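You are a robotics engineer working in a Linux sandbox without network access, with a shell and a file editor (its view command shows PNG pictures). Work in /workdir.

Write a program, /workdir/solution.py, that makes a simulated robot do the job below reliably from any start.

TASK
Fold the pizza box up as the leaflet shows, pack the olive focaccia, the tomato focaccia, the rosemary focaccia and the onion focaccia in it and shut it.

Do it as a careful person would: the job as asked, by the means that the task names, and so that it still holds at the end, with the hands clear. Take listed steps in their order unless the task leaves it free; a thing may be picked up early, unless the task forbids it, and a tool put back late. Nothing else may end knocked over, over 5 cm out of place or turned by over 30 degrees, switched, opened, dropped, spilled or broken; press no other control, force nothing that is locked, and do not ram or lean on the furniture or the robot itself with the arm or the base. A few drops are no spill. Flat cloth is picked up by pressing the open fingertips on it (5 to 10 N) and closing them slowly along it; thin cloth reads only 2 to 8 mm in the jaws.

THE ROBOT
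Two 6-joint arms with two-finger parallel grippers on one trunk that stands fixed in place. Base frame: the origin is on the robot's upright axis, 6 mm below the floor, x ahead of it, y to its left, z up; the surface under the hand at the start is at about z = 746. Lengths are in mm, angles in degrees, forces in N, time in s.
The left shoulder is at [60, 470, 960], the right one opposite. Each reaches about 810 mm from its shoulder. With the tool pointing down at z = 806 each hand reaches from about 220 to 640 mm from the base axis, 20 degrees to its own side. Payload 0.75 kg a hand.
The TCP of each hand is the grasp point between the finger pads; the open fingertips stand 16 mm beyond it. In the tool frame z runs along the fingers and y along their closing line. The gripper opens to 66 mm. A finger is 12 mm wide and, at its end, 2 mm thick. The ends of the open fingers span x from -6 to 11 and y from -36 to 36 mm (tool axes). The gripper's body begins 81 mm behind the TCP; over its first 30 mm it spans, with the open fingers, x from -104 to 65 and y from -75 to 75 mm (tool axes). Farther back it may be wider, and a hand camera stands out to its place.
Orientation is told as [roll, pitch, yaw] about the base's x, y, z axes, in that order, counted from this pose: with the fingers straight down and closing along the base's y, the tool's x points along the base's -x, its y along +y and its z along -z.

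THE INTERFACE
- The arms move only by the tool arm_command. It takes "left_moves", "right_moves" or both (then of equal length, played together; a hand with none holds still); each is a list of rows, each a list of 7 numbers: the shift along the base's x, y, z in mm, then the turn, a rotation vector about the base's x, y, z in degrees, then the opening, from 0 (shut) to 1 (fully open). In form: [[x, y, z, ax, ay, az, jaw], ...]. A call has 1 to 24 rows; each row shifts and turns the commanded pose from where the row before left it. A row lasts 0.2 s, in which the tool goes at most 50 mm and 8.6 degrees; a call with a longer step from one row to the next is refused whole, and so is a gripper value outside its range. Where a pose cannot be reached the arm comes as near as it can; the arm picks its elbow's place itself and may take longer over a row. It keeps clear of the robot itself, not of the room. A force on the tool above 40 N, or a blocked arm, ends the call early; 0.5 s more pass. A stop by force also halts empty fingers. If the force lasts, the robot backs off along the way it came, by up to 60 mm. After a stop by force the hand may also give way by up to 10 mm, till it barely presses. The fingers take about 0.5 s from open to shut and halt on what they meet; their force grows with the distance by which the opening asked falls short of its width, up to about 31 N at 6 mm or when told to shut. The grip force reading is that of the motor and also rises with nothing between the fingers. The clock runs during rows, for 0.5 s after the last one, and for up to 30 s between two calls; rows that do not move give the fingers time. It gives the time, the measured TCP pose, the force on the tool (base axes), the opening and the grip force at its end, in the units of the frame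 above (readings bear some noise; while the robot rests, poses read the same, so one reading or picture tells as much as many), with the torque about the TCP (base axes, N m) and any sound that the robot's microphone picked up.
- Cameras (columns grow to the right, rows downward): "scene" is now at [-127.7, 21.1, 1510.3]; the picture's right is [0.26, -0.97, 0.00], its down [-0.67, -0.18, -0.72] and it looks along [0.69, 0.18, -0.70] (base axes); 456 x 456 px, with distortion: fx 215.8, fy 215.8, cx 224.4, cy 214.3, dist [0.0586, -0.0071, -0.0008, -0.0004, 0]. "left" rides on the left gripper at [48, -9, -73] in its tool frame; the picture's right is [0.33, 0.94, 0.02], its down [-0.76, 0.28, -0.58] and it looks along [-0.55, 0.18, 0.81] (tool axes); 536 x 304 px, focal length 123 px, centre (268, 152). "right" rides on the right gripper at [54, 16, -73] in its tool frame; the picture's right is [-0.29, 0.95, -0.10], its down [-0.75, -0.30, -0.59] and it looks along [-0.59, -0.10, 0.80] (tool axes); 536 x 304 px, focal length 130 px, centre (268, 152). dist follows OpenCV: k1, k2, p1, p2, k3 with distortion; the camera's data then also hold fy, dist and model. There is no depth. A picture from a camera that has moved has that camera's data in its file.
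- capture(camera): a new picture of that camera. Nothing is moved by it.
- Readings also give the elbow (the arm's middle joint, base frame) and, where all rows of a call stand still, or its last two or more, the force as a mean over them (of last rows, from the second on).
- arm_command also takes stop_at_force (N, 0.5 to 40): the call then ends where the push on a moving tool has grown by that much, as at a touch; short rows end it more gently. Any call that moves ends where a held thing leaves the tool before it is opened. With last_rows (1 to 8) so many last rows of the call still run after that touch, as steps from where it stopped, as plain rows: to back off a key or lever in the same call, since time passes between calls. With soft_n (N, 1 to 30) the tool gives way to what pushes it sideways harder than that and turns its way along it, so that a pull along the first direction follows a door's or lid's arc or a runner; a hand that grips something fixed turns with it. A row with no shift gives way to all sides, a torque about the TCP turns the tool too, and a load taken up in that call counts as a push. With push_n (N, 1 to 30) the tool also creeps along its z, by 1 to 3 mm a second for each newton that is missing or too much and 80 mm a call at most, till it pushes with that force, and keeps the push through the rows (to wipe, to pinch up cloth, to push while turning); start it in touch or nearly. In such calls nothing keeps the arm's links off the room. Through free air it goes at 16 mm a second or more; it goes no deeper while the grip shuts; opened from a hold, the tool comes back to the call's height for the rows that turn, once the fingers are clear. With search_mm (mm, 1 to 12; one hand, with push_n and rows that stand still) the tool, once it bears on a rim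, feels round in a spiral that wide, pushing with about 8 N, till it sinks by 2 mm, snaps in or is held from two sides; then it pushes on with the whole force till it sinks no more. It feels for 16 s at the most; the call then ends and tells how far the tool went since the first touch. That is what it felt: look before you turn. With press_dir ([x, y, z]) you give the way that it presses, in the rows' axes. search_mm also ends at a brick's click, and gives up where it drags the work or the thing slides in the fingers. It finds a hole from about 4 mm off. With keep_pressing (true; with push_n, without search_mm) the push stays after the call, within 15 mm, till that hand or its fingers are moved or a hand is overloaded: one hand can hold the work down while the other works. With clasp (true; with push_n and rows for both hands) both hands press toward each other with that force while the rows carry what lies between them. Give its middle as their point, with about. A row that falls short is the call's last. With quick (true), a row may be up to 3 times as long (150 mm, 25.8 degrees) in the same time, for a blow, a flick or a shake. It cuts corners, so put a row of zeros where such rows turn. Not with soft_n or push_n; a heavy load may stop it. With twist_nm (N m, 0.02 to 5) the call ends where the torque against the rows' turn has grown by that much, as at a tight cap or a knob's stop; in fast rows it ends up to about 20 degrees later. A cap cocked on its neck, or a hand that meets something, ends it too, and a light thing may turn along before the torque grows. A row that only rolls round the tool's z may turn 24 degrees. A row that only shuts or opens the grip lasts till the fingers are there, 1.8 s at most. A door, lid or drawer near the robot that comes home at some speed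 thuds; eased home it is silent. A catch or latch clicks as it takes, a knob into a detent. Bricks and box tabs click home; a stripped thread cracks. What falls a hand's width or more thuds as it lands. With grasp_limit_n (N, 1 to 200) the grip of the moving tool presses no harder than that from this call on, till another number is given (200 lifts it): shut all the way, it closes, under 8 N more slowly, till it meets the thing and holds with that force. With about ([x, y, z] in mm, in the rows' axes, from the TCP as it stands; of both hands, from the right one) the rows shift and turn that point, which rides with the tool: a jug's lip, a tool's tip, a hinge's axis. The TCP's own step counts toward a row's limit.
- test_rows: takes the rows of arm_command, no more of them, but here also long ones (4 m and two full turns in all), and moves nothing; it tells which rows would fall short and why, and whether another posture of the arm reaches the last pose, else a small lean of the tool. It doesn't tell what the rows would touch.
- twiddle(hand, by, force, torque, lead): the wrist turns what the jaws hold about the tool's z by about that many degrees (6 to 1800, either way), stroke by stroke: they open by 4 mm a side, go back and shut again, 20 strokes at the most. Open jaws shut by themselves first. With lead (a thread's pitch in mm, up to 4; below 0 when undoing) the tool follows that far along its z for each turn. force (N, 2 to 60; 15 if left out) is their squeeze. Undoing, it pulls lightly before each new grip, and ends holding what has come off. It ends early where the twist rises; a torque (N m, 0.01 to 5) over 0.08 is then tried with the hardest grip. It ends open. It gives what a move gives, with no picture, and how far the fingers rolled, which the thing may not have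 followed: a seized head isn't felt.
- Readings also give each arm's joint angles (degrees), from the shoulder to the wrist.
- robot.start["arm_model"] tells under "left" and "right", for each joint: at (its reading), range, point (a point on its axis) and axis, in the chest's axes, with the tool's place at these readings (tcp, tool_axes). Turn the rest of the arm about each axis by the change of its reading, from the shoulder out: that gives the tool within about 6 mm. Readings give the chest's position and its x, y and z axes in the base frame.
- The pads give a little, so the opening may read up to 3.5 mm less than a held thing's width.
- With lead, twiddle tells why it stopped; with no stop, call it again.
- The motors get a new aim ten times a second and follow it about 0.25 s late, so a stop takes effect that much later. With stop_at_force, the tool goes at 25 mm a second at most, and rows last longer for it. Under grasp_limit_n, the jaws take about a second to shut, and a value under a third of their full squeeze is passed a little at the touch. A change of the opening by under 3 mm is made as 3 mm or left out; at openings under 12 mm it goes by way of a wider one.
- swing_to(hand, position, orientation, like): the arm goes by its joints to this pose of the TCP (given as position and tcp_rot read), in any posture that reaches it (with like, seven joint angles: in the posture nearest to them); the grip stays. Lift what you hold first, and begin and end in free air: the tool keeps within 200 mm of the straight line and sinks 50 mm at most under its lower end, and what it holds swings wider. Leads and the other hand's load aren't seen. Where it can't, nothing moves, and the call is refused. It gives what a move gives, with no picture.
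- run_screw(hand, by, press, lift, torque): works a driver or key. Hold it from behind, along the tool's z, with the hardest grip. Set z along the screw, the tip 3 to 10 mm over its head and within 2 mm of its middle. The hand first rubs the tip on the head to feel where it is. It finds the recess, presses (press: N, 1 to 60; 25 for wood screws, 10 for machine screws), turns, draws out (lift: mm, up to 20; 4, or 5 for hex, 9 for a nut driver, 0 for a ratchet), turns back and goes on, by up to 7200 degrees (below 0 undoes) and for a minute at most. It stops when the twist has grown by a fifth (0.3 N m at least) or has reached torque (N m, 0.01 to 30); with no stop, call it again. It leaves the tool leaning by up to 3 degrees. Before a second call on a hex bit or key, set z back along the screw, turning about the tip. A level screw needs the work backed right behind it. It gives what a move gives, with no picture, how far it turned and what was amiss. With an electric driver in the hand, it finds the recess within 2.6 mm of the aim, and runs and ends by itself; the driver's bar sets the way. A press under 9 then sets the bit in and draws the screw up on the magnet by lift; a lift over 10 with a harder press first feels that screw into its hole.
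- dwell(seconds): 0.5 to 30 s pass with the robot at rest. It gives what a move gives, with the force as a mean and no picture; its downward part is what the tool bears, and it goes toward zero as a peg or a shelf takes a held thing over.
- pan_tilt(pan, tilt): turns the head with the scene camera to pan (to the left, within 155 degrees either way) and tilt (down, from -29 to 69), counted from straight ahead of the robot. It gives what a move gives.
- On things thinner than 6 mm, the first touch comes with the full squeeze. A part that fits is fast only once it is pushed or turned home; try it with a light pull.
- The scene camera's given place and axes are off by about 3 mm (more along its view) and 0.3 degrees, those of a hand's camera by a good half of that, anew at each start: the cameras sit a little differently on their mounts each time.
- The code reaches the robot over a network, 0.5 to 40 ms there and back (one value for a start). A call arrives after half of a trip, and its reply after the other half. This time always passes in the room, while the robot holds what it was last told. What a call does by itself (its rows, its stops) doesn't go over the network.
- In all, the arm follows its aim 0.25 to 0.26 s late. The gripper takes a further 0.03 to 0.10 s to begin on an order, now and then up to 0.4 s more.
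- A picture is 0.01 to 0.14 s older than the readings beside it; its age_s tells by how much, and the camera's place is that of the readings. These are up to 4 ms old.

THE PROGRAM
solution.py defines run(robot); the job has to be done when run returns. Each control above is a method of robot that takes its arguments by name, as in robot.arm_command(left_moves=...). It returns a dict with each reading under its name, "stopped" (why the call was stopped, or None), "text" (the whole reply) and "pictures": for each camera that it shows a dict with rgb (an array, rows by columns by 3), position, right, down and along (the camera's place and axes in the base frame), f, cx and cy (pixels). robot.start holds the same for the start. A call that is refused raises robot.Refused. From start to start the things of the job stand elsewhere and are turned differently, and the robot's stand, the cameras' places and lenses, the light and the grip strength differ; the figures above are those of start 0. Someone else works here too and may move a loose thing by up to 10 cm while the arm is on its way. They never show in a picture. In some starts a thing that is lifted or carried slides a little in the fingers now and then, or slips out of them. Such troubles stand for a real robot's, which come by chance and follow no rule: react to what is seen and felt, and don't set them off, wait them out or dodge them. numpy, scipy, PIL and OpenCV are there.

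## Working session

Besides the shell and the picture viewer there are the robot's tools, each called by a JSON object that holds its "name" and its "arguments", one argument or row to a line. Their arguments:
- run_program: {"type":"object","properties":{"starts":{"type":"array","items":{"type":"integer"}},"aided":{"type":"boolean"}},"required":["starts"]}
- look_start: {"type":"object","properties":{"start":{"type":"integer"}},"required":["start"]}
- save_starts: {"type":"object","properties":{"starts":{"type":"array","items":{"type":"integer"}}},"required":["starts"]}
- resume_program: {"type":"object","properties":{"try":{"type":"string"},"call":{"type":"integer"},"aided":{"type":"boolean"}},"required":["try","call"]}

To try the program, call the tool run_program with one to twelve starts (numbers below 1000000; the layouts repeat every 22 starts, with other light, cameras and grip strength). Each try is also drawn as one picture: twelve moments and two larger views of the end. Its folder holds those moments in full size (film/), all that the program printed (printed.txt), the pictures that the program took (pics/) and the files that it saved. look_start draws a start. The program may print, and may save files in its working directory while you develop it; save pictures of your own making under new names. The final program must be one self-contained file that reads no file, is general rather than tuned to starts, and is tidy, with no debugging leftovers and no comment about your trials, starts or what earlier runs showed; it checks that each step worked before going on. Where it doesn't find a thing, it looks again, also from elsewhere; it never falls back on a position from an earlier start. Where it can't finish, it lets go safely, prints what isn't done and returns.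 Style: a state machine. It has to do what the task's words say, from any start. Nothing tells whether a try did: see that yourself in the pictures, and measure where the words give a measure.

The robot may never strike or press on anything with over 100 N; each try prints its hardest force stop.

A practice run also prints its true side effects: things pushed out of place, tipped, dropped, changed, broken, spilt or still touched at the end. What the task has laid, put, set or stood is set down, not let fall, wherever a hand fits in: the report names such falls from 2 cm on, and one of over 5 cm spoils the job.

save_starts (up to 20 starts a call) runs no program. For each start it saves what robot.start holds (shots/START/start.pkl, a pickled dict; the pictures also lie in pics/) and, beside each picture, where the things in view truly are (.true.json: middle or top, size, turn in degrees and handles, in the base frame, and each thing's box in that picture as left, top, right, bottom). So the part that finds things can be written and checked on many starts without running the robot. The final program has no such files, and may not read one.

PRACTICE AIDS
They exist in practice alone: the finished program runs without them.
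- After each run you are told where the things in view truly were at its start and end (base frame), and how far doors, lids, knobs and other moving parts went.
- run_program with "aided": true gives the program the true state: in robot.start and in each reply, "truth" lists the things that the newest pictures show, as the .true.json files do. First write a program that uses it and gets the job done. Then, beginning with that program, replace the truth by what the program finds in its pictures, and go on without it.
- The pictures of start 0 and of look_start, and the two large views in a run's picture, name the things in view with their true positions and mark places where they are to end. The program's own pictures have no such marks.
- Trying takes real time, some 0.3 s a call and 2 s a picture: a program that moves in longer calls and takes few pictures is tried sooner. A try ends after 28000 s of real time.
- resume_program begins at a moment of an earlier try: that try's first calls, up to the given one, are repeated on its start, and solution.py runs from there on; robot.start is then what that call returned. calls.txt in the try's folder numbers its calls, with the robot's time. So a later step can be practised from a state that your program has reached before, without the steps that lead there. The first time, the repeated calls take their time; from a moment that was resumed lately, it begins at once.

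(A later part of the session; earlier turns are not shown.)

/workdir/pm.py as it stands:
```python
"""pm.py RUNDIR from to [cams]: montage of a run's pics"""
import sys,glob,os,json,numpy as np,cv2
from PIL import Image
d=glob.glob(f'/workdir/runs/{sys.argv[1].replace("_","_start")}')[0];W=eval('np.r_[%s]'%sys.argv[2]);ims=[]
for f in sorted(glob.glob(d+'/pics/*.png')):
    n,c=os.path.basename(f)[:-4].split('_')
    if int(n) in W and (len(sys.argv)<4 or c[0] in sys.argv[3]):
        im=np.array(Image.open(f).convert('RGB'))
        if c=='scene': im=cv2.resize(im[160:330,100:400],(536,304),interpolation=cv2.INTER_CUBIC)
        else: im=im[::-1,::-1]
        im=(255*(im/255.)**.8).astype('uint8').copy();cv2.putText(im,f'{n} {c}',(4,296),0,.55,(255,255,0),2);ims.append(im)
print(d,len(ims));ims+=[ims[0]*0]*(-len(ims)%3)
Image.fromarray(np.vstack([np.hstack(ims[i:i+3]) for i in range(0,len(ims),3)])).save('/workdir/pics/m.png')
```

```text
Starting over with packing the focaccias because a focaccia is no longer where it was.
The box is folded, holds the four focaccias and is shut.

start 157: the program ran to its end; ended at 1769 s after 916 calls; force stops 1, the hardest at 72 N; side effects: onion focaccia was dropped, not set down; onion focaccia was let fall 5 cm into its place; picture: runs/123_start157/film.png
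truly, at the start (base frame, mm): pizza box middle [389.0, 184.0, 736.0], turned 8.0 degrees; olive focaccia middle [522.0, -178.0, 756.0], turned 122.0 degrees; pizza box inside top [388.0, 185.0, 738.0], turned 8.0 degrees; tomato focaccia middle [595.0, -137.0, 756.0], turned 152.0 degrees; rosemary focaccia middle [455.0, -140.0, 756.0], turned -134.0 degrees; onion focaccia middle [523.0, -84.0, 756.0], turned 88.0 degrees; pizza box front wall middle [404.0, 79.0, 736.0], turned to -0.0 degrees (shut 90.0, open 0.0); pizza box left front ear middle [280.0, 59.0, 736.0], turned to -0.0 degrees (shut 90.0, open 0.0); pizza box left side middle [264.0, 165.0, 736.0], turned to 0.0 degrees (shut 90.0, open 0.0); pizza box wall top middle [408.0, 52.0, 736.0], turned to -0.0 degrees (shut 90.0, open 0.0); pizza box inner wall middle [412.0, 25.0, 736.0], turned to -0.0 degrees (shut 90.0, open 0.0); pizza box back wall middle [374.0, 288.0, 736.0], turned to -0.0 degrees (shut 90.0, open 0.0); pizza box left back ear middle [249.0, 270.0, 736.0], turned to 0.0 degrees (shut 90.0, open 0.0); pizza box right front ear middle [528.0, 95.0, 736.0], turned to -0.0 degrees (shut 90.0, open 0.0); pizza box right side middle [513.0, 202.0, 736.0], turned to 0.0 degrees (shut 90.0, open 0.0); serving board middle [517.0, -133.0, 741.0], turned -134.0 degrees
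truly, at the end (base frame, mm): pizza box middle [327.0, 62.0, 838.0], turned -22.0 degrees; pizza box inside top [329.0, 63.0, 838.0], turned -22.0 degrees; onion focaccia middle [448.0, -33.0, 753.0], turned 83.0 degrees; pizza box left lid wing middle [472.0, 195.0, 932.0], turned to 100.2 degrees (shut 90.0, open 0.0); pizza box lid middle [460.0, 208.0, 838.0], turned to -0.9 degrees (shut 90.0, open 0.0); pizza box left back ear middle [379.0, 129.0, 913.0], turned to 84.1 degrees (shut 90.0, open 0.0); pizza box back wall middle [377.0, 151.0, 838.0], turned to 34.3 degrees (shut 90.0, open 0.0); pizza box left side middle [348.0, 54.0, 940.0], turned to 89.0 degrees (shut 90.0, open 0.0); leaflet middle [650.0, 442.0, 867.0], turned -83.0 degrees; serving board middle [511.0, -142.0, 741.0], turned -130.0 degrees; pizza box front wall middle [319.0, -23.0, 838.0], turned to 89.4 degrees (shut 90.0, open 0.0)
truly, parts that move: pizza box front wall turns from 90 (shut) to 0 (open) degrees: -0 at the start, -0 to 90.5 on the way, 89.4 at the end; pizza box left front ear turns from 90 (shut) to 0 (open) degrees: -0 at the start, -28.2 to 153.6 on the way, 89.6 at the end; pizza box left side turns from 90 (shut) to 0 (open) degrees: 0 at the start, 0 to 148.5 on the way, 89 at the end; pizza box wall top turns from 90 (shut) to 0 (open) degrees: -0 at the start, -0 to 107 on the way, 85.4 at the end; pizza box inner wall turns from 90 (shut) to 0 (open) degrees: -0 at the start, -0 to 110.1 on the way, 93.7 at the end; pizza box back wall turns from 90 (shut) to 0 (open) degrees: -0 at the start, -1.5 to 90.6 on the way, 34.3 at the end; pizza box left back ear turns from 90 (shut) to 0 (open) degrees: 0 at the start, -28.5 to 167.5 on the way, 84.1 at the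 end; pizza box right front ear turns from 90 (shut) to 0 (open) degrees: -0 at the start, -16.3 to 148 on the way, 89.6 at the end
Starting over with raising the near side because the finger slipped off the near side.
Starting over with packing the focaccias because the focaccia is not between the fingers.
Starting over with packing the focaccias because stopped in row 5 (right hand): the force on the tool passed its limit at 72 N (the readings are from after the stop); the commanded pose is now the measured one.
Starting over with packing the focaccias because the box was not recognised.
Starting over with packing the focaccias because the box was not recognised.
Starting over with packing the focaccias because the box was not recognised.
Stopped because the box was not recognised. Not done: packing the focaccias, shutting the lid.

start 158: the program ran to its end; ended at 1337 s after 678 calls; force stops 0; side effects: none; picture: runs/123_start158/film.png
truly, at the start (base frame, mm): pizza box middle [447.0, 168.0, 746.0], turned -11.0 degrees; olive focaccia middle [276.0, -319.0, 766.0], turned 147.0 degrees; pizza box inside top [448.0, 169.0, 747.0], turned -11.0 degrees; tomato focaccia middle [362.0, -325.0, 766.0], turned 167.0 degrees; rosemary focaccia middle [384.0, -241.0, 766.0], turned 145.0 degrees; onion focaccia middle [286.0, -219.0, 766.0], turned 100.0 degrees; pizza box inner wall middle [416.0, 11.0, 746.0], turned to -0.0 degrees (shut 90.0, open 0.0); pizza box wall top middle [421.0, 37.0, 746.0], turned to -0.0 degrees (shut 90.0, open 0.0); pizza box front wall middle [426.0, 64.0, 746.0], turned to -0.0 degrees (shut 90.0, open 0.0); pizza box left front ear middle [303.0, 87.0, 746.0], turned to -0.0 degrees (shut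 90.0, open 0.0); serving board middle [335.0, -274.0, 750.0], turned -4.0 degrees; pizza box left side middle [324.0, 193.0, 746.0], turned to 0.0 degrees (shut 90.0, open 0.0); pizza box right front ear middle [549.0, 37.0, 746.0], turned to -0.0 degrees (shut 90.0, open 0.0); pizza box right side middle [571.0, 143.0, 746.0], turned to 0.0 degrees (shut 90.0, open 0.0); pizza box back wall middle [468.0, 271.0, 746.0], turned to -0.0 degrees (shut 90.0, open 0.0); pizza box left back ear middle [345.0, 296.0, 746.0], turned to 0.0 degrees (shut 90.0, open 0.0)
truly, at the end (base frame, mm): pizza box middle [412.0, 23.0, 746.0], turned -19.0 degrees; pizza box wall top middle [387.0, -52.0, 794.0], turned to 90.1 degrees (shut 90.0, open 0.0); pizza box lid flap middle [390.0, -44.0, 774.0], turned to 86.9 degrees (shut 90.0, open 0.0); pizza box front wall middle [386.0, -55.0, 770.0], turned to 89.4 degrees (shut 90.0, open 0.0); pizza box inner wall middle [388.0, -48.0, 770.0], turned to 89.0 degrees (shut 90.0, open 0.0); pizza box left lid wing middle [324.0, 56.0, 776.0], turned to 99.7 degrees (shut 90.0, open 0.0); pizza box lid middle [414.0, 29.0, 794.0], turned to 92.7 degrees (shut 90.0, open 0.0); pizza box left side middle [316.0, 55.0, 770.0], turned to 89.5 degrees (shut 90.0, open 0.0); pizza box left back ear middle [366.0, 121.0, 770.0], turned to 89.4 degrees (shut 90.0, open 0.0); pizza box back wall middle [439.0, 101.0, 770.0], turned to 87.4 degrees (shut 90.0, open 0.0); pizza box right side middle [509.0, -10.0, 770.0], turned to 89.5 degrees (shut 90.0, open 0.0); serving board middle [335.0, -274.0, 750.0], turned -4.0 degrees; leaflet middle [773.0, 250.0, 877.0], turned -107.0 degrees
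truly, parts that move: pizza box inner wall turns from 90 (shut) to 0 (open) degrees: -0 at the start, -0 to 108.5 on the way, 89 at the end; pizza box wall top turns from 90 (shut) to 0 (open) degrees: -0 at the start, -0 to 119.8 on the way, 90.1 at the end; pizza box front wall turns from 90 (shut) to 0 (open) degrees: -0 at the start, -0 to 92 on the way, 89.4 at the end; pizza box left front ear turns from 90 (shut) to 0 (open) degrees: -0 at the start, -27.1 to 153.7 on the way, 89.6 at the end; pizza box left side turns from 90 (shut) to 0 (open) degrees: 0 at the start, 0 to 147.8 on the way, 89.5 at the end; pizza box right front ear turns from 90 (shut) to 0 (open) degrees: -0 at the start, -14.1 to 149.1 on the way, 89.6 at the end; pizza box right side turns from 90 (shut) to 0 (open) degrees: 0 at the start, 0 to 142.8 on the way, 89.5 at the end; pizza box back wall turns from 90 (shut) to 0 (open) degrees: -0 at the start, -1.4 to 90.6 on the way, 87.4 at the end
Starting over with packing the focaccias because a focaccia is no longer where it was.
The box is folded, holds the four focaccias and is shut.

start 159: the program ran to its end; ended at 1534 s after 770 calls; force stops 0; side effects: none; picture: runs/123_start159/film.png
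truly, at the start (base frame, mm): pizza box middle [437.0, 228.0, 746.0], turned 15.0 degrees; olive focaccia middle [386.0, -192.0, 766.0], turned -72.0 degrees; pizza box inside top [437.0, 230.0, 747.0], turned 15.0 degrees; tomato focaccia middle [499.0, -148.0, 766.0], turned 164.0 degrees; rosemary focaccia middle [416.0, -117.0, 766.0], turned 152.0 degrees; onion focaccia middle [472.0, -242.0, 766.0], turned 10.0 degrees; pizza box left front ear middle [344.0, 91.0, 746.0], turned to -0.0 degrees (shut 90.0, open 0.0); pizza box left side middle [316.0, 195.0, 746.0], turned to 0.0 degrees (shut 90.0, open 0.0); pizza box front wall middle [465.0, 126.0, 746.0], turned to -0.0 degrees (shut 90.0, open 0.0); pizza box wall top middle [472.0, 100.0, 746.0], turned to -0.0 degrees (shut 90.0, open 0.0); pizza box inner wall middle [479.0, 74.0, 746.0], turned to -0.0 degrees (shut 90.0, open 0.0); serving board middle [444.0, -171.0, 750.0], turned -125.0 degrees; pizza box left back ear middle [288.0, 296.0, 746.0], turned to 0.0 degrees (shut 90.0, open 0.0); pizza box back wall middle [409.0, 330.0, 746.0], turned to -0.0 degrees (shut 90.0, open 0.0); pizza box right front ear middle [587.0, 158.0, 746.0], turned to -0.0 degrees (shut 90.0, open 0.0); pizza box right side middle [558.0, 261.0, 746.0], turned to 0.0 degrees (shut 90.0, open 0.0)
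truly, at the end (base frame, mm): pizza box middle [384.0, 130.0, 746.0], turned -3.0 degrees; pizza box wall top middle [380.0, 52.0, 794.0], turned to 89.7 degrees (shut 90.0, open 0.0); pizza box front wall middle [380.0, 48.0, 770.0], turned to 89.4 degrees (shut 90.0, open 0.0); pizza box lid flap middle [381.0, 60.0, 772.0], turned to 86.5 degrees (shut 90.0, open 0.0); pizza box inner wall middle [381.0, 56.0, 770.0], turned to 89.5 degrees (shut 90.0, open 0.0); pizza box left lid wing middle [291.0, 139.0, 775.0], turned to 100.8 degrees (shut 90.0, open 0.0); pizza box lid middle [385.0, 137.0, 793.0], turned to 93.1 degrees (shut 90.0, open 0.0); pizza box left side middle [283.0, 135.0, 770.0], turned to 89.5 degrees (shut 90.0, open 0.0); pizza box back wall middle [388.0, 213.0, 770.0], turned to 87.4 degrees (shut 90.0, open 0.0); pizza box right side middle [486.0, 125.0, 770.0], turned to 89.5 degrees (shut 90.0, open 0.0); serving board middle [444.0, -171.0, 750.0], turned -125.0 degrees
truly, parts that move: pizza box left front ear turns from 90 (shut) to 0 (open) degrees: -0 at the start, -27.8 to 145.4 on the way, 89.6 at the end; pizza box left side turns from 90 (shut) to 0 (open) degrees: 0 at the start, 0 to 148.3 on the way, 89.5 at the end; pizza box front wall turns from 90 (shut) to 0 (open) degrees: -0 at the start, -0.1 to 91.3 on the way, 89.4 at the end; pizza box wall top turns from 90 (shut) to 0 (open) degrees: -0 at the start, -0 to 119.3 on the way, 89.7 at the end; pizza box inner wall turns from 90 (shut) to 0 (open) degrees: -0 at the start, -0 to 109.6 on the way, 89.5 at the end; pizza box left back ear turns from 90 (shut) to 0 (open) degrees: 0 at the start, -28 to 169.8 on the way, 89.4 at the end; pizza box back wall turns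 from 90 (shut) to 0 (open) degrees: -0 at the start, -1.4 to 90.6 on the way, 87.4 at the end; pizza box right front ear turns from 90 (shut) to 0 (open) degrees: -0 at the start, -16.8 to 145.4 on the way, 89.6 at the end
Starting over with raising the near side because the finger slipped off the near side.
Starting over with raising the near side because the finger slipped off the near side.
The box is folded, holds the four focaccias and is shut.

start 160: the program ran to its end; ended at 1574 s after 793 calls; force stops 0; side effects: none; picture: runs/123_start160/film.png
truly, at the start (base frame, mm): pizza box middle [307.0, 136.0, 734.0], turned -42.0 degrees; olive focaccia middle [427.0, -198.0, 754.0], turned -163.0 degrees; pizza box inside top [308.0, 137.0, 735.0], turned -42.0 degrees; tomato focaccia middle [546.0, -176.0, 754.0], turned 7.0 degrees; rosemary focaccia middle [501.0, -260.0, 754.0], turned 165.0 degrees; onion focaccia middle [509.0, -106.0, 754.0], turned -126.0 degrees; serving board middle [498.0, -182.0, 738.0], turned -39.0 degrees; pizza box right side middle [400.0, 52.0, 734.0], turned to 0.0 degrees (shut 90.0, open 0.0); pizza box front wall middle [236.0, 57.0, 734.0], turned to -0.0 degrees (shut 90.0, open 0.0); pizza box back wall middle [378.0, 215.0, 734.0], turned to -0.0 degrees (shut 90.0, open 0.0); pizza box right front ear middle [328.0, -28.0, 734.0], turned to -0.0 degrees (shut 90.0, open 0.0); pizza box right back ear middle [471.0, 130.0, 734.0], turned to 0.0 degrees (shut 90.0, open 0.0); pizza box wall top middle [218.0, 37.0, 734.0], turned to -0.0 degrees (shut 90.0, open 0.0); pizza box inner wall middle [200.0, 17.0, 734.0], turned to 0.0 degrees (shut 90.0, open 0.0); pizza box left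 side middle [214.0, 220.0, 734.0], turned to 0.0 degrees (shut 90.0, open 0.0); pizza box left back ear middle [284.0, 298.0, 734.0], turned to 0.0 degrees (shut 90.0, open 0.0)
truly, at the end (base frame, mm): pizza box middle [381.0, 61.0, 734.0], turned -2.0 degrees; pizza box wall top middle [379.0, -18.0, 782.0], turned to 86.5 degrees (shut 90.0, open 0.0); pizza box front wall middle [379.0, -21.0, 758.0], turned to 89.4 degrees (shut 90.0, open 0.0); pizza box inner wall middle [379.0, -14.0, 759.0], turned to 92.6 degrees (shut 90.0, open 0.0); pizza box lid flap middle [379.0, -10.0, 758.0], turned to 85.8 degrees (shut 90.0, open 0.0); pizza box left lid wing middle [288.0, 68.0, 762.0], turned to 100.8 degrees (shut 90.0, open 0.0); pizza box lid middle [382.0, 68.0, 780.0], turned to 93.9 degrees (shut 90.0, open 0.0); pizza box left side middle [280.0, 64.0, 758.0], turned to 89.6 degrees (shut 90.0, open 0.0); pizza box back wall middle [384.0, 143.0, 758.0], turned to 87.5 degrees (shut 90.0, open 0.0); pizza box right side middle [483.0, 57.0, 758.0], turned to 89.6 degrees (shut 90.0, open 0.0); serving board middle [498.0, -182.0, 738.0], turned -39.0 degrees; leaflet middle [701.0, 267.0, 865.0], turned -95.0 degrees
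truly, parts that move: pizza box right side turns from 90 (shut) to 0 (open) degrees: 0 at the start, 0 to 143.4 on the way, 89.6 at the end; pizza box front wall turns from 90 (shut) to 0 (open) degrees: -0 at the start, -0.1 to 90.5 on the way, 89.4 at the end; pizza box back wall turns from 90 (shut) to 0 (open) degrees: -0 at the start, -1.4 to 90.7 on the way, 87.5 at the end; pizza box right front ear turns from 90 (shut) to 0 (open) degrees: -0 at the start, -15.3 to 146.8 on the way, 89.6 at the end; pizza box right back ear turns from 90 (shut) to 0 (open) degrees: 0 at the start, -15.6 to 159.8 on the way, 89.6 at the end; pizza box wall top turns from 90 (shut) to 0 (open) degrees: -0 at the start, -0 to 109.7 on the way, 86.5 at the end; pizza box inner wall turns from 90 (shut) to 0 (open) degrees: 0 at the start, 0 to 108.6 on the way, 92.6 at the end; pizza box left side turns from 90 (shut) to 0 (open) degrees: 0 at the start, 0 to 149.4 on the way, 89.6 at the end
Starting over with raising the far side because the views of the blank do not agree.
Starting over with folding in the far wing because the far wing did not fold flat.
The box is folded, holds the four focaccias and is shut.

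start 161: the program ran to its end; ended at 1448 s after 721 calls; force stops 0; side effects: none; picture: runs/123_start161/film.png
truly, at the start (base frame, mm): pizza box middle [338.0, 206.0, 749.0], turned 5.0 degrees; olive focaccia middle [453.0, -164.0, 770.0], turned 16.0 degrees; pizza box inside top [338.0, 207.0, 751.0], turned 5.0 degrees; tomato focaccia middle [343.0, -134.0, 770.0], turned -170.0 degrees; rosemary focaccia middle [369.0, -199.0, 770.0], turned 128.0 degrees; onion focaccia middle [427.0, -94.0, 770.0], turned 176.0 degrees; pizza box front wall middle [347.0, 100.0, 749.0], turned to -0.0 degrees (shut 90.0, open 0.0); pizza box wall top middle [349.0, 73.0, 749.0], turned to -0.0 degrees (shut 90.0, open 0.0); pizza box left side middle [213.0, 196.0, 749.0], turned to 0.0 degrees (shut 90.0, open 0.0); pizza box left front ear middle [222.0, 89.0, 749.0], turned to -0.0 degrees (shut 90.0, open 0.0); pizza box inner wall middle [351.0, 46.0, 749.0], turned to -0.0 degrees (shut 90.0, open 0.0); pizza box back wall middle [330.0, 311.0, 749.0], turned to -0.0 degrees (shut 90.0, open 0.0); pizza box right side middle [464.0, 216.0, 749.0], turned to 0.0 degrees (shut 90.0, open 0.0); pizza box right front ear middle [472.0, 109.0, 749.0], turned to -0.0 degrees (shut 90.0, open 0.0); pizza box left back ear middle [205.0, 301.0, 749.0], turned to 0.0 degrees (shut 90.0, open 0.0); serving board middle [403.0, -130.0, 753.0], turned 109.0 degrees
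truly, at the end (base frame, mm): pizza box middle [380.0, 181.0, 749.0], turned 0.0 degrees; pizza box wall top middle [379.0, 103.0, 797.0], turned to 89.5 degrees (shut 90.0, open 0.0); pizza box front wall middle [379.0, 99.0, 773.0], turned to 89.4 degrees (shut 90.0, open 0.0); pizza box inner wall middle [379.0, 107.0, 774.0], turned to 89.6 degrees (shut 90.0, open 0.0); pizza box lid flap middle [379.0, 111.0, 774.0], turned to 86.1 degrees (shut 90.0, open 0.0); pizza box left lid wing middle [286.0, 186.0, 777.0], turned to 100.2 degrees (shut 90.0, open 0.0); pizza box lid middle [380.0, 188.0, 796.0], turned to 93.6 degrees (shut 90.0, open 0.0); pizza box left side middle [278.0, 182.0, 773.0], turned to 89.6 degrees (shut 90.0, open 0.0); pizza box back wall middle [380.0, 264.0, 773.0], turned to 87.6 degrees (shut 90.0, open 0.0); pizza box right side middle [481.0, 181.0, 773.0], turned to 89.6 degrees (shut 90.0, open 0.0); serving board middle [403.0, -130.0, 753.0], turned 109.0 degrees
truly, parts that move: pizza box front wall turns from 90 (shut) to 0 (open) degrees: -0 at the start, -0 to 90.5 on the way, 89.4 at the end; pizza box wall top turns from 90 (shut) to 0 (open) degrees: -0 at the start, -0 to 113.5 on the way, 89.5 at the end; pizza box left side turns from 90 (shut) to 0 (open) degrees: 0 at the start, 0 to 149 on the way, 89.6 at the end; pizza box left front ear turns from 90 (shut) to 0 (open) degrees: -0 at the start, -29.8 to 142.1 on the way, 89.6 at the end; pizza box inner wall turns from 90 (shut) to 0 (open) degrees: -0 at the start, -0 to 110.3 on the way, 89.6 at the end; pizza box back wall turns from 90 (shut) to 0 (open) degrees: -0 at the start, -1.6 to 90.7 on the way, 87.6 at the end; pizza box right side turns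 from 90 (shut) to 0 (open) degrees: 0 at the start, 0 to 143.2 on the way, 89.6 at the end; pizza box right front ear turns from 90 (shut) to 0 (open) degrees: -0 at the start, -14.7 to 147.3 on the way, 89.6 at the end
Starting over with folding in the far wing because the far wing did not fold flat.
The box is folded, holds the four focaccias and is shut.

start 169: the program ran to its end; ended at 1621 s after 825 calls; force stops 0; side effects: none; picture: runs/123_start169/film.png
truly, at the start (base frame, mm): pizza box middle [296.0, 197.0, 745.0], turned -7.0 degrees; olive focaccia middle [396.0, -267.0, 766.0], turned 127.0 degrees; pizza box inside top [296.0, 198.0, 746.0], turned -7.0 degrees; tomato focaccia middle [295.0, -203.0, 766.0], turned -88.0 degrees; rosemary focaccia middle [412.0, -183.0, 766.0], turned 86.0 degrees; onion focaccia middle [305.0, -288.0, 766.0], turned -2.0 degrees; pizza box front wall middle [283.0, 91.0, 745.0], turned to -0.0 degrees (shut 90.0, open 0.0); pizza box wall top middle [280.0, 64.0, 745.0], turned to -0.0 degrees (shut 90.0, open 0.0); pizza box right front ear middle [407.0, 75.0, 745.0], turned to -0.0 degrees (shut 90.0, open 0.0); pizza box inner wall middle [276.0, 38.0, 745.0], turned to -0.0 degrees (shut 90.0, open 0.0); pizza box right side middle [420.0, 181.0, 745.0], turned to 0.0 degrees (shut 90.0, open 0.0); serving board middle [349.0, -233.0, 749.0], turned 92.0 degrees; pizza box back wall middle [308.0, 302.0, 745.0], turned to -0.0 degrees (shut 90.0, open 0.0); pizza box left side middle [171.0, 212.0, 745.0], turned to 0.0 degrees (shut 90.0, open 0.0); pizza box right back ear middle [433.0, 286.0, 745.0], turned to 0.0 degrees (shut 90.0, open 0.0); leaflet middle [638.0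, 224.0, 876.0], turned -101.0 degrees
truly, at the end (base frame, mm): pizza box inside top [387.0, 100.0, 746.0], turned -1.0 degrees; pizza box wall top middle [386.0, 20.0, 793.0], turned to 91.3 degrees (shut 90.0, open 0.0); pizza box front wall middle [386.0, 17.0, 769.0], turned to 89.4 degrees (shut 90.0, open 0.0); pizza box inner wall middle [386.0, 24.0, 769.0], turned to 87.9 degrees (shut 90.0, open 0.0); pizza box lid flap middle [386.0, 28.0, 766.0], turned to 84.8 degrees (shut 90.0, open 0.0); pizza box lid middle [387.0, 106.0, 789.0], turned to 94.9 degrees (shut 90.0, open 0.0); pizza box left side middle [286.0, 100.0, 769.0], turned to 91.5 degrees (shut 90.0, open 0.0); pizza box left lid wing middle [294.0, 104.0, 771.0], turned to 100.3 degrees (shut 90.0, open 0.0); pizza box back wall middle [388.0, 181.0, 769.0], turned to 87.6 degrees (shut 90.0, open 0.0); pizza box right side middle [488.0, 97.0, 769.0], turned to 91.5 degrees (shut 90.0, open 0.0); serving board middle [349.0, -233.0, 749.0], turned 92.0 degrees; leaflet middle [639.0, 224.0, 876.0], turned -101.0 degrees
truly, parts that move: pizza box front wall turns from 90 (shut) to 0 (open) degrees: -0 at the start, -0 to 90.6 on the way, 89.4 at the end; pizza box wall top turns from 90 (shut) to 0 (open) degrees: -0 at the start, -0 to 114.5 on the way, 91.3 at the end; pizza box right front ear turns from 90 (shut) to 0 (open) degrees: -0 at the start, -13.6 to 151.8 on the way, 89.6 at the end; pizza box inner wall turns from 90 (shut) to 0 (open) degrees: -0 at the start, -0 to 109.8 on the way, 87.9 at the end; pizza box right side turns from 90 (shut) to 0 (open) degrees: 0 at the start, 0 to 142.6 on the way, 91.5 at the end; pizza box back wall turns from 90 (shut) to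 0 (open) degrees: -0 at the start, -1.4 to 90.7 on the way, 87.6 at the end; pizza box left side turns from 90 (shut) to 0 (open) degrees: 0 at the start, 0 to 150.1 on the way, 91.5 at the end; pizza box right back ear turns from 90 (shut) to 0 (open) degrees: 0 at the start, -13.8 to 167.6 on the way, 90.4 at the end
Starting over with raising the near side because the finger slipped off the near side.
Starting over with raising the near side because the finger slipped off the near side.
The box is folded, holds the four focaccias and is shut.
```

```bash
cd /workdir; ls runs/123_start157/pics/*.png | sed 's/.*\///; s/_\(.\).*/\1/' | sort -n | tail -62 | tr '\n' ' '; echo; ls runs/123_start154/pics/*.png | sed 's/.*\///; s/_\(.\).*/\1/' | sort -n | tail -90 | tr '\n' ' '; grep -n "swing" runs/123_start157/calls.txt | tail; ls runs/123_start157/film
```

```text
827r 829r 832r 844l 845r 846s 849l 850r 851s 854l 855s 865l 866r 867s 869r 871r 873r 877r 887l 888r 889s 892l 893r 894s 896s 899l 900r 901s 903s 905l 906r 907s 910l 911r 912s 914s 917l 918r 919s 921s 923l 924r 925s 928l 929r 930s 932s 935l 936r 937s 939s 941l 942r 943s 946l 947r 948s 950s 953l 954r 955s 957s 
707r 709r 711r 715r 732r 734r 736r 740r 757r 759r 762r 764r 782r 784r 786r 789r 803r 806l 807r 808s 810s 813l 814r 815s 817s 819l 820r 821s 824l 825r 826s 829l 830s 838l 839r 840s 842s 845l 846r 847s 849s 851l 852r 853s 856l 857r 858s 860s 863l 864r 865s 867s 869l 870r 871s 874l 875r 876s 879l 880s 889l 890r 891s 893s 896l 897r 898s 900s 902l 903r 904s 907l 908r 909s 911s 914l 915r 916s 918s 920l 921r 922s 925l 926r 927s 929s 932l 933r 934s 936s 1:1 0.7 s swing_to
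2:2 1.4 s swing_to
669:669 1348.3 s swing_to
670:670 1349.0 s swing_to
797:797 1574.5 s swing_to
798:798 1575.2 s swing_to
840:840 1643.9 s swing_to
841:841 1644.6 s swing_to
00_0s.png
01_225s.png
02_705s.png
03_955s.png
04_1112s.png
05_1312s.png
06_1622s.png
07_1673s.png
08_1695s.png
09_1719s.png
10_1754s.png
11_1769s.png
```

```bash
cd /workdir && python3 pm.py 123_157 827:890; sed -n 786,846p runs/123_start157/calls.txt | awk '{printf "%s:%s%s ", $1,$2,substr($4,1,1)}'
```

```text
/workdir/runs/123_start157 21
786:1558.0a 787:1558.0c 788:1560.4a 789:1561.1a 790:1561.1c 791:1562.7a 792:1564.4a 793:1566.7a 794:1567.9d 795:1570.1a 796:1573.8a 797:1574.5s 798:1575.2s 799:1576.0a 800:1576.9a 801:1580.2a 802:1580.2c 803:1580.2c 804:1580.2c 805:1583.8a 806:1589.7a 807:1589.7c 808:1589.8c 809:1589.8c 810:1595.5a 811:1601.0a 812:1601.1c 813:1601.1c 814:1603.3a 815:1604.0a 816:1604.8a 817:1606.3a 818:1608.8a 819:1609.7a 820:1611.6a 821:1617.2a 822:1621.8a 823:1621.8c 824:1621.8c 825:1621.9c 826:1625.9a 827:1625.9c 828:1630.4a 829:1630.4c 830:1634.7a 831:1634.7c 832:1637.2a 833:1638.0a 834:1638.7a 835:1638.7c 836:1640.3a 837:1641.1a 838:1641.8a 839:1643.2a 840:1643.9s 841:1644.6s 842:1645.3a 843:1646.0a 844:1649.3a 845:1649.3c 846:1649.3c 
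```

View /workdir/pics/m.png

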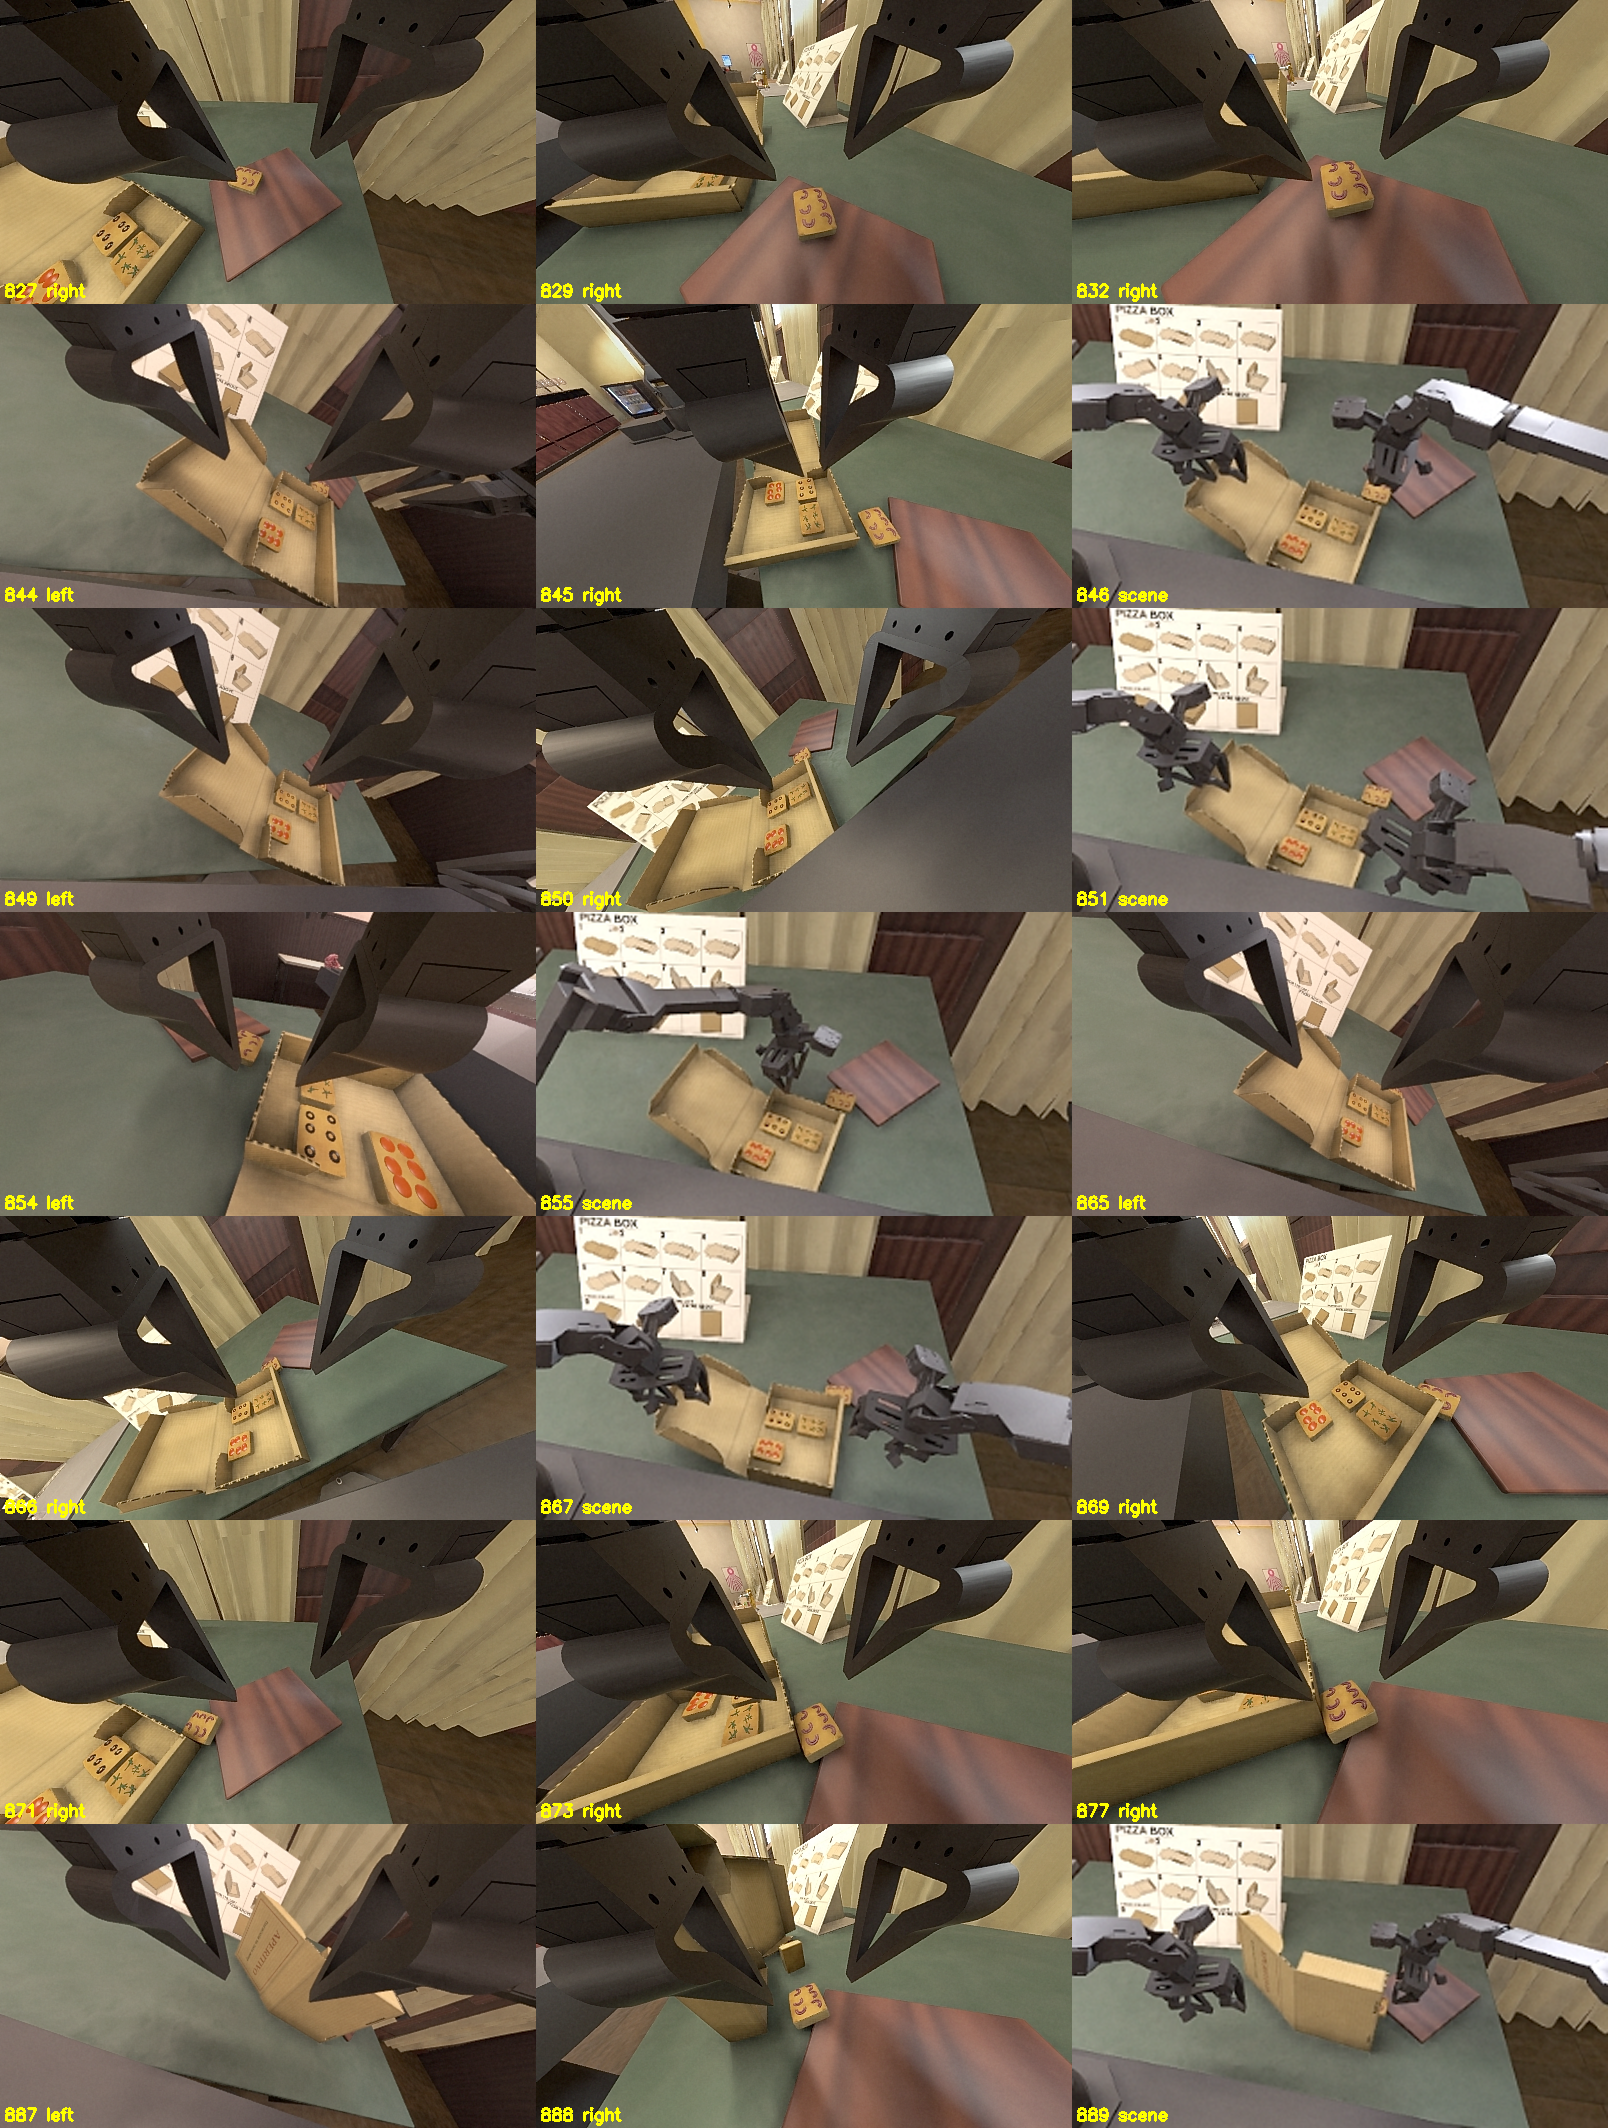

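```bash
cd /workdir && cat > peek_sol.py <<'EOF'
def run(robot):
    s = robot.start
    print(s["stopped"], [(k, s[k]) for k in ("right_position", "right_tcp_rot", "right_grip_width", "right_force")], s.get("heard"))
    for c in ("left", "right", "scene"):
        r = robot.capture(camera=c)
    print([(t["name"], t.get("centre"), t.get("yaw"), t.get("tilt")) for t in r.get("truth", []) if t["name"] in ("pizza box", "onion focaccia")])
EOF
cp peek_sol.py solution.py
```

```text
(no output)
```

{"name": "resume_program", "arguments": {
  "try": "123_start157",
  "call": 795,
  "aided": true
}}

```text
start 157: the program ran to its end; ended at 1570 s after 3 calls; force stops 0; side effects: onion focaccia is still touched; picture: runs/124_start157/film.png
truly, at the start (base frame, mm): pizza box middle [389.0, 184.0, 736.0], turned 8.0 degrees; olive focaccia middle [522.0, -178.0, 756.0], turned 122.0 degrees; pizza box inside top [388.0, 185.0, 738.0], turned 8.0 degrees; tomato focaccia middle [595.0, -137.0, 756.0], turned 152.0 degrees; rosemary focaccia middle [455.0, -140.0, 756.0], turned -134.0 degrees; onion focaccia middle [523.0, -84.0, 756.0], turned 88.0 degrees; pizza box front wall middle [404.0, 79.0, 736.0], turned to -0.0 degrees (shut 90.0, open 0.0); pizza box left front ear middle [280.0, 59.0, 736.0], turned to -0.0 degrees (shut 90.0, open 0.0); pizza box left side middle [264.0, 165.0, 736.0], turned to 0.0 degrees (shut 90.0, open 0.0); pizza box wall top middle [408.0, 52.0, 736.0], turned to -0.0 degrees (shut 90.0, open 0.0); pizza box inner wall middle [412.0, 25.0, 736.0], turned to -0.0 degrees (shut 90.0, open 0.0); pizza box back wall middle [374.0, 288.0, 736.0], turned to -0.0 degrees (shut 90.0, open 0.0); pizza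 box left back ear middle [249.0, 270.0, 736.0], turned to 0.0 degrees (shut 90.0, open 0.0); pizza box right front ear middle [528.0, 95.0, 736.0], turned to -0.0 degrees (shut 90.0, open 0.0); pizza box right side middle [513.0, 202.0, 736.0], turned to 0.0 degrees (shut 90.0, open 0.0); serving board middle [517.0, -133.0, 741.0], turned -134.0 degrees
truly, at the end (base frame, mm): pizza box middle [333.0, 40.0, 736.0], turned -6.0 degrees; olive focaccia middle [374.0, 80.0, 748.0], turned -97.0 degrees; pizza box inside top [333.0, 42.0, 738.0], turned -6.0 degrees; tomato focaccia middle [299.0, 95.0, 748.0], turned -97.0 degrees; rosemary focaccia middle [365.0, 12.0, 748.0], turned -97.0 degrees; onion focaccia middle [527.0, -92.0, 804.0], turned 85.0 degrees; serving board middle [517.0, -133.0, 741.0], turned -133.0 degrees; pizza box left lid wing middle [259.0, 231.0, 817.0], turned to 100.3 degrees (shut 90.0, open 0.0); pizza box lid flap middle [359.0, 290.0, 858.0], turned to 69.8 degrees (shut 90.0, open 0.0); pizza box right side middle [434.0, 30.0, 760.0], turned to 89.0 degrees (shut 90.0, open 0.0); pizza box lid middle [353.0, 228.0, 800.0], turned to -0.1 degrees (shut 90.0, open 0.0); pizza box wall top middle [325.0, -38.0, 785.0], turned to 85.3 degrees (shut 90.0, open 0.0); pizza box front wall middle [324.0, -41.0, 760.0], turned to 89.4 degrees (shut 90.0, open 0.0); pizza box left back ear middle [267.0, 128.0, 761.0], turned to 84.4 degrees (shut 90.0, open 0.0); pizza box inner wall middle [325.0, -34.0, 761.0], turned to 93.8 degrees (shut 90.0, open 0.0); pizza box right lid wing middle [446.0, 211.0, 817.0], turned to 97.9 degrees (shut 90.0, open 0.0)
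truly, parts that move: pizza box front wall turns from 90 (shut) to 0 (open) degrees: -0 at the start, -0 to 90.5 on the way, 89.4 at the end; pizza box left front ear turns from 90 (shut) to 0 (open) degrees: -0 at the start, -28.2 to 153.6 on the way, 89.6 at the end; pizza box left side turns from 90 (shut) to 0 (open) degrees: 0 at the start, 0 to 148.5 on the way, 89 at the end; pizza box wall top turns from 90 (shut) to 0 (open) degrees: -0 at the start, -0 to 107 on the way, 85.3 at the end; pizza box inner wall turns from 90 (shut) to 0 (open) degrees: -0 at the start, -0 to 110.1 on the way, 93.8 at the end; pizza box back wall turns from 90 (shut) to 0 (open) degrees: -0 at the start, -1.5 to 90.6 on the way, 30.8 at the end; pizza box left back ear turns from 90 (shut) to 0 (open) degrees: 0 at the start, -28.5 to 167.5 on the way, 84.4 at the end; pizza box right front ear turns from 90 (shut) to 0 (open) degrees: -0 at the start, -16.3 to 148 on the way, 89.6 at the end
None [('right_position', [524.7, -108.0, 846.8]), ('right_tcp_rot', [-2.0, -21.8, 85.6]), ('right_grip_width', 39.8), ('right_force', [0.4, 0.6, -1.8])] None
[('pizza box', [333.0, 40.0, 736.0], -6.0, 0), ('onion focaccia', [527.0, -92.0, 804.0], 85.0, 37)]
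```

```bash
cd /workdir && sed -n '75,$p' src/h_plan.py; sed -n '/^class Room/,/^def find_pieces/p' src/f_room.py | head -75
```

```text
def awkwardness(room, hand, T, jaw=1.0):
    return unease(hand, T, jaw) + cramp(room.gap(hull(hand, T, jaw)) + 6)


def effort(room, hand, T, jaw=1.0):
    """How awkward it is to pass through a row of poses without a joint running out of turn."""
    return awkwardness(room, hand, T, jaw).max(-1) + excess(np.ptp(joints_for(hand, T), axis=-2).max(-1) - 215) / 2


def lid_cramp(place, T):
    """How near the lid comes to the left forearm when that hand, at pose T, has tipped up the box at a place."""
    elbow, end = np.moveaxis(hull("left", T)[..., [-6, -7], :3], -2, 0)
    x, y, z = np.moveaxis((np.linspace(elbow, end, 20, axis=-2) - apply(place, [PANELS["front"].crease])) @ place[..., :3, :3], -1, 0)
    x, radius = np.abs(x), np.hypot(y, z)
    return cramp(np.max([x - 135, radius - 404, (x + radius - 480) / 1.41, z * cosd(72) - y * sind(72)], 0).min(-1) - 18)


def place_costs(room, number, places):
    """How ill each of the places of the box suits a step."""
    step, places = STEPS[number], raised(places, room.level + CARD / 2)
    box = Box(np.eye(4), {name: angle for done in STEPS[:number] for name, angle in done.result.items()})
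    ends, costs = [1, -1] if number > 1 else [1], []
    sliding = "left", 0.7, [[side_grip(box, end, 35, pitch, -6)] for end in ends for pitch in (0, -30)]
    for hand, jaw, ways in reaches(box, step) + [sliding]:
        poses = places[:, None, None] @ np.array(ways)
        fouling = lid_cramp(places[:, None], poses[:, :, -1]) if step.skill == "crease_front" and not costs else 0
        costs.append((effort(room, hand, poses, jaw) + fouling).min(1))
    rim = box.balls()[:, :3]
    points = apply(places, rim)
    costs.append(cramp(room.gap(np.insert(points, 3, 0, -1))))
    costs.append(excess(np.where(rim[:, 2] > 8, BODY_FRONT + 25, BODY_FRONT - 35) - points[..., 0]).max(1))
    feet = [*CORNERS * [112 if step is STEPS[-1] else 90, 80, 0]] + ([180 * PANELS[step.part].out] if step.skill == "fold_side" else [])
    costs.append(excess(-room.inland[cell_of(apply(places, feet))]).max(1))
    return (np.array(costs) ** 3).sum(0) / 50 + 20 * places[:, 1, 0] ** 2


class Planner:
    """Chooses the places for the box so that the steps are easy and it is seldom shifted."""

    def __init__(self, room):
        self.room = room
        self.costs = functools.cache(lambda number: place_costs(room, number, PLACES))

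    def better_place(self, number, pose):
        """Where to shift the box before a step, or None if it can stay."""
        here, ahead = raised(pose, -pose[2, 3])[None], 0.0
        for later in range(len(STEPS) - 1, number - 1, -1):
            total = np.r_[self.costs(later), place_costs(self.room, later, here)] + ahead
            ahead = np.minimum(total, total[:-1].min() + SHIFT_COST)
        return raised(PLACES[total[:-1].argmin()], pose[2, 3]) if total[-1] > ahead[-1] else None
class Room:
    """The table, the board and the leaflet, as the scene camera shows them beside the box."""

    def __init__(self, shot, box):
        self.level = box.pose[2, 3] - CARD / 2
        card, hidden, warmth, pale, lit, green = (shot.from_above(image, self.level) for image in (
            shot.cover(box), shot.hidden, shot.warmth, shot.pale, shot.lit, shot.rgb[..., 1]))
        open_view = (hidden < 0.5) & (cv2.dilate(card, np.ones((5, 5))) < 0.5) & shot.inside(shot.project(GRID + self.level * EZ))
        cloth = np.uint8(open_view & (warmth < 0.5) & (pale < 0.5) & (lit > 0.5))
        self.table = blobs(cv2.morphologyEx(cloth, cv2.MORPH_OPEN, np.ones((7, 7))) + cv2.dilate(card, np.ones((9, 9))) > 0.5, 0)[0]
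        self.inland = CELL * (distance_transform_edt(self.table) - distance_transform_edt(~self.table))
        bright = green * cv2.GaussianBlur(1.0 * cloth, (0, 0), 22) > 1.2 * cv2.GaussianBlur(green * cloth, (0, 0), 22)
        tall = blobs(open_view & bright & (GRID[..., 0] > box.pose[0, 3] + 60), 60)
        self.leaflet = np.any([0 * bright] + [blob for blob in tall if blob[-10:].any() and self.inland[blob].max() > 25], 0)
        boards = blobs(open_view & (warmth > 0.7) & ~self.leaflet & (self.inland > 8), 150)
        if not boards:
            raise Trouble("the serving board was not found")
        self.board = boards[0]
        self.ramp = np.zeros(bright.shape)
        inward = unit((shot.pose[:3, 3] - GRID) * [1, 1, 0])
        for depth in np.arange(0, 170, CELL):
            self.ramp[self.leaflet[cell_of(GRID + depth * inward)]] = 12 + 1.55 * depth
        self.furnish(None)

    def search_spots(self):
        """Where to look for focaccias: the near and the far half of the board, then all round it."""
        centre = GRID[self.board].mean(0) + (self.level + BOARD) * EZ
        out = unit((centre - shoulder("right")) * [1, 1, 0])
        spots = [centre + rz(a) @ out * r for a, r in [(180, 40), (0, 40)] + [(a, 125) for a in range(90, 450, 60)]]
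        return spots[:2] + [spot for spot in spots[2:] if spot[0] > 270 and np.linalg.norm((spot - shoulder("right"))[:2]) < 680]

    def furnish(self, pieces):
        """Works out the distance to all things, with the focaccias at these poses or else anywhere on the board."""
        height = np.maximum(self.ramp, self.board * (BOARD + (PIECE[2] if pieces is None else 0)))
        for pose in pieces or ():
            height[cell_of(apply(pose, patch(PIECE[:2], 2)))] = BOARD + PIECE[2]
        coarse = cv2.dilate(height, np.ones((2, 2)))[::2, ::2]
        self.distance = distance_transform_edt(coarse[..., None] <= np.arange(-4, 360, 2 * CELL).clip(0) - 1e-3 * (coarse[..., None] > 0), 2 * CELL)

    def gap(self, balls):
        """Least distance from a set of balls, or from each of many sets, to the things on the table."""
        index = (balls[..., :3] - GRID[0, 0] - self.level * EZ) / (2 * CELL)
        return (map_coordinates(self.distance, np.moveaxis(index, -1, 0), order=1, mode="nearest") - balls[..., 3]).min(-1)
```

```bash
cd /workdir && python3 pm.py 123_154 803:811 && python3 -c "
from PIL import Image
im=Image.open('pics/m.png');print(im.size)" && sed -n '/^GOOD_MATCH\|^SURE_MATCH/p;/^def measure/,/^def search_table/p' src/e_sight.py | head -80; grep -n "^def \|^class \|    def " src/e_sight.py src/f_room.py
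```

```text
/workdir/runs/123_start154 5
(1608, 608)
GOOD_MATCH, SURE_MATCH = 0.33, 0.43
def measure(expected, shots, doubtful, trust):
    """The box that some shots show, and how well it matches them, up to 1. The last shot is the scene camera's.

    Doubtful panels may be at any angle; for each, one is given that is likely if the expected one is wrong."""
    eyes, found = [shot.pose for shot in shots], []
    for box in (expected, search_table(shots[-1], expected, expected.yaw() + np.arange(-32, 33, 4), 130)[0]):
        if found and np.abs(box.balls() - found[0][0].balls()).max() < 14:
            break
        for shot, eye in zip(shots, eyes):
            shot.pose = eye
        for windows in ((14, 8), (8, 4))[:1 + bool(doubtful)]:
            box = fit_outline(box, shots, windows, ())
            between = [{name: s * a + (1 - s) * box.angle[name] for name, a in doubtful.items()} for s in np.linspace(0, 1, 8)]
            box = likeliest(box, shots, between, expected, trust) if len(doubtful) > 1 else box
            for name in doubtful:
                box = likeliest(box, shots, [{name: a} for a in range(0, 115, 3)], expected, trust)
        box = fit_outline(box, shots, (8, 4, 2), box.springy())
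        for name in box.springy():
            if "side" in name:
                least = 0 if name in doubtful else min(expected.angle[name], SIDE_REST)
                box = likeliest(box, shots, [{name: max(least, box.angle[name] + a)} for a in range(-14, 15, 2)], box, 5)
        found.append((box, np.concatenate([[0]] + [shot.contrasts(box) for shot in shots]).mean()))
    return max(found, key=lambda option: option[1])
src/e_sight.py:10:def cell_of(points):
src/e_sight.py:16:def nudged(v):
src/e_sight.py:21:class Shot:
src/e_sight.py:26:    def __init__(self, camera, picture, arm, robot, table, tints):
src/e_sight.py:49:    def project(self, points, pose=None):
src/e_sight.py:58:    def inside(self, uv, margin=2):
src/e_sight.py:61:    def sample(self, image, uv):
src/e_sight.py:65:    def hidden(self):
src/e_sight.py:76:    def cardness(self):
src/e_sight.py:80:    def from_above(self, image, height):
src/e_sight.py:84:    def cover(self, box):
src/e_sight.py:92:    def rims(self, box):
src/e_sight.py:109:    def outer_rims(self, box):
src/e_sight.py:114:    def contrasts(self, box):
src/e_sight.py:119:    def evidence(self, box):
src/e_sight.py:130:    def outline(self, box, window):
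src/e_sight.py:143:def adjust(model, spread, shots, windows):
src/e_sight.py:154:        def misses(x):
src/e_sight.py:172:def search_table(shot, box, yaws, radius):
src/e_sight.py:188:def fit_outline(box, shots, windows, loose):
src/e_sight.py:192:    def model(x):
src/e_sight.py:202:def likeliest(box, shots, options, expected, trust):
src/e_sight.py:204:    def odds(angles):
src/e_sight.py:211:def measure(expected, shots, doubtful, trust):
src/f_room.py:17:def patch(size, step):
src/f_room.py:23:def disc(size):
src/f_room.py:27:def at(image, poses, marks):
src/f_room.py:33:def find_pieces(shot, centre, span):
src/f_room.py:43:    def likeness(poses):
src/f_room.py:50:    def fit(poses):
src/f_room.py:66:def find_upright(shot, centre, span):
src/f_room.py:80:def is_topped(shot, face):
src/f_room.py:87:def topping_hue(shot, pose):
src/f_room.py:98:def blobs(mask, least):
src/f_room.py:105:def convex(mask):
src/f_room.py:109:class Room:
src/f_room.py:112:    def __init__(self, shot, box):
src/f_room.py:133:    def search_spots(self):
src/f_room.py:140:    def furnish(self, pieces):
src/f_room.py:148:    def gap(self, balls):
```

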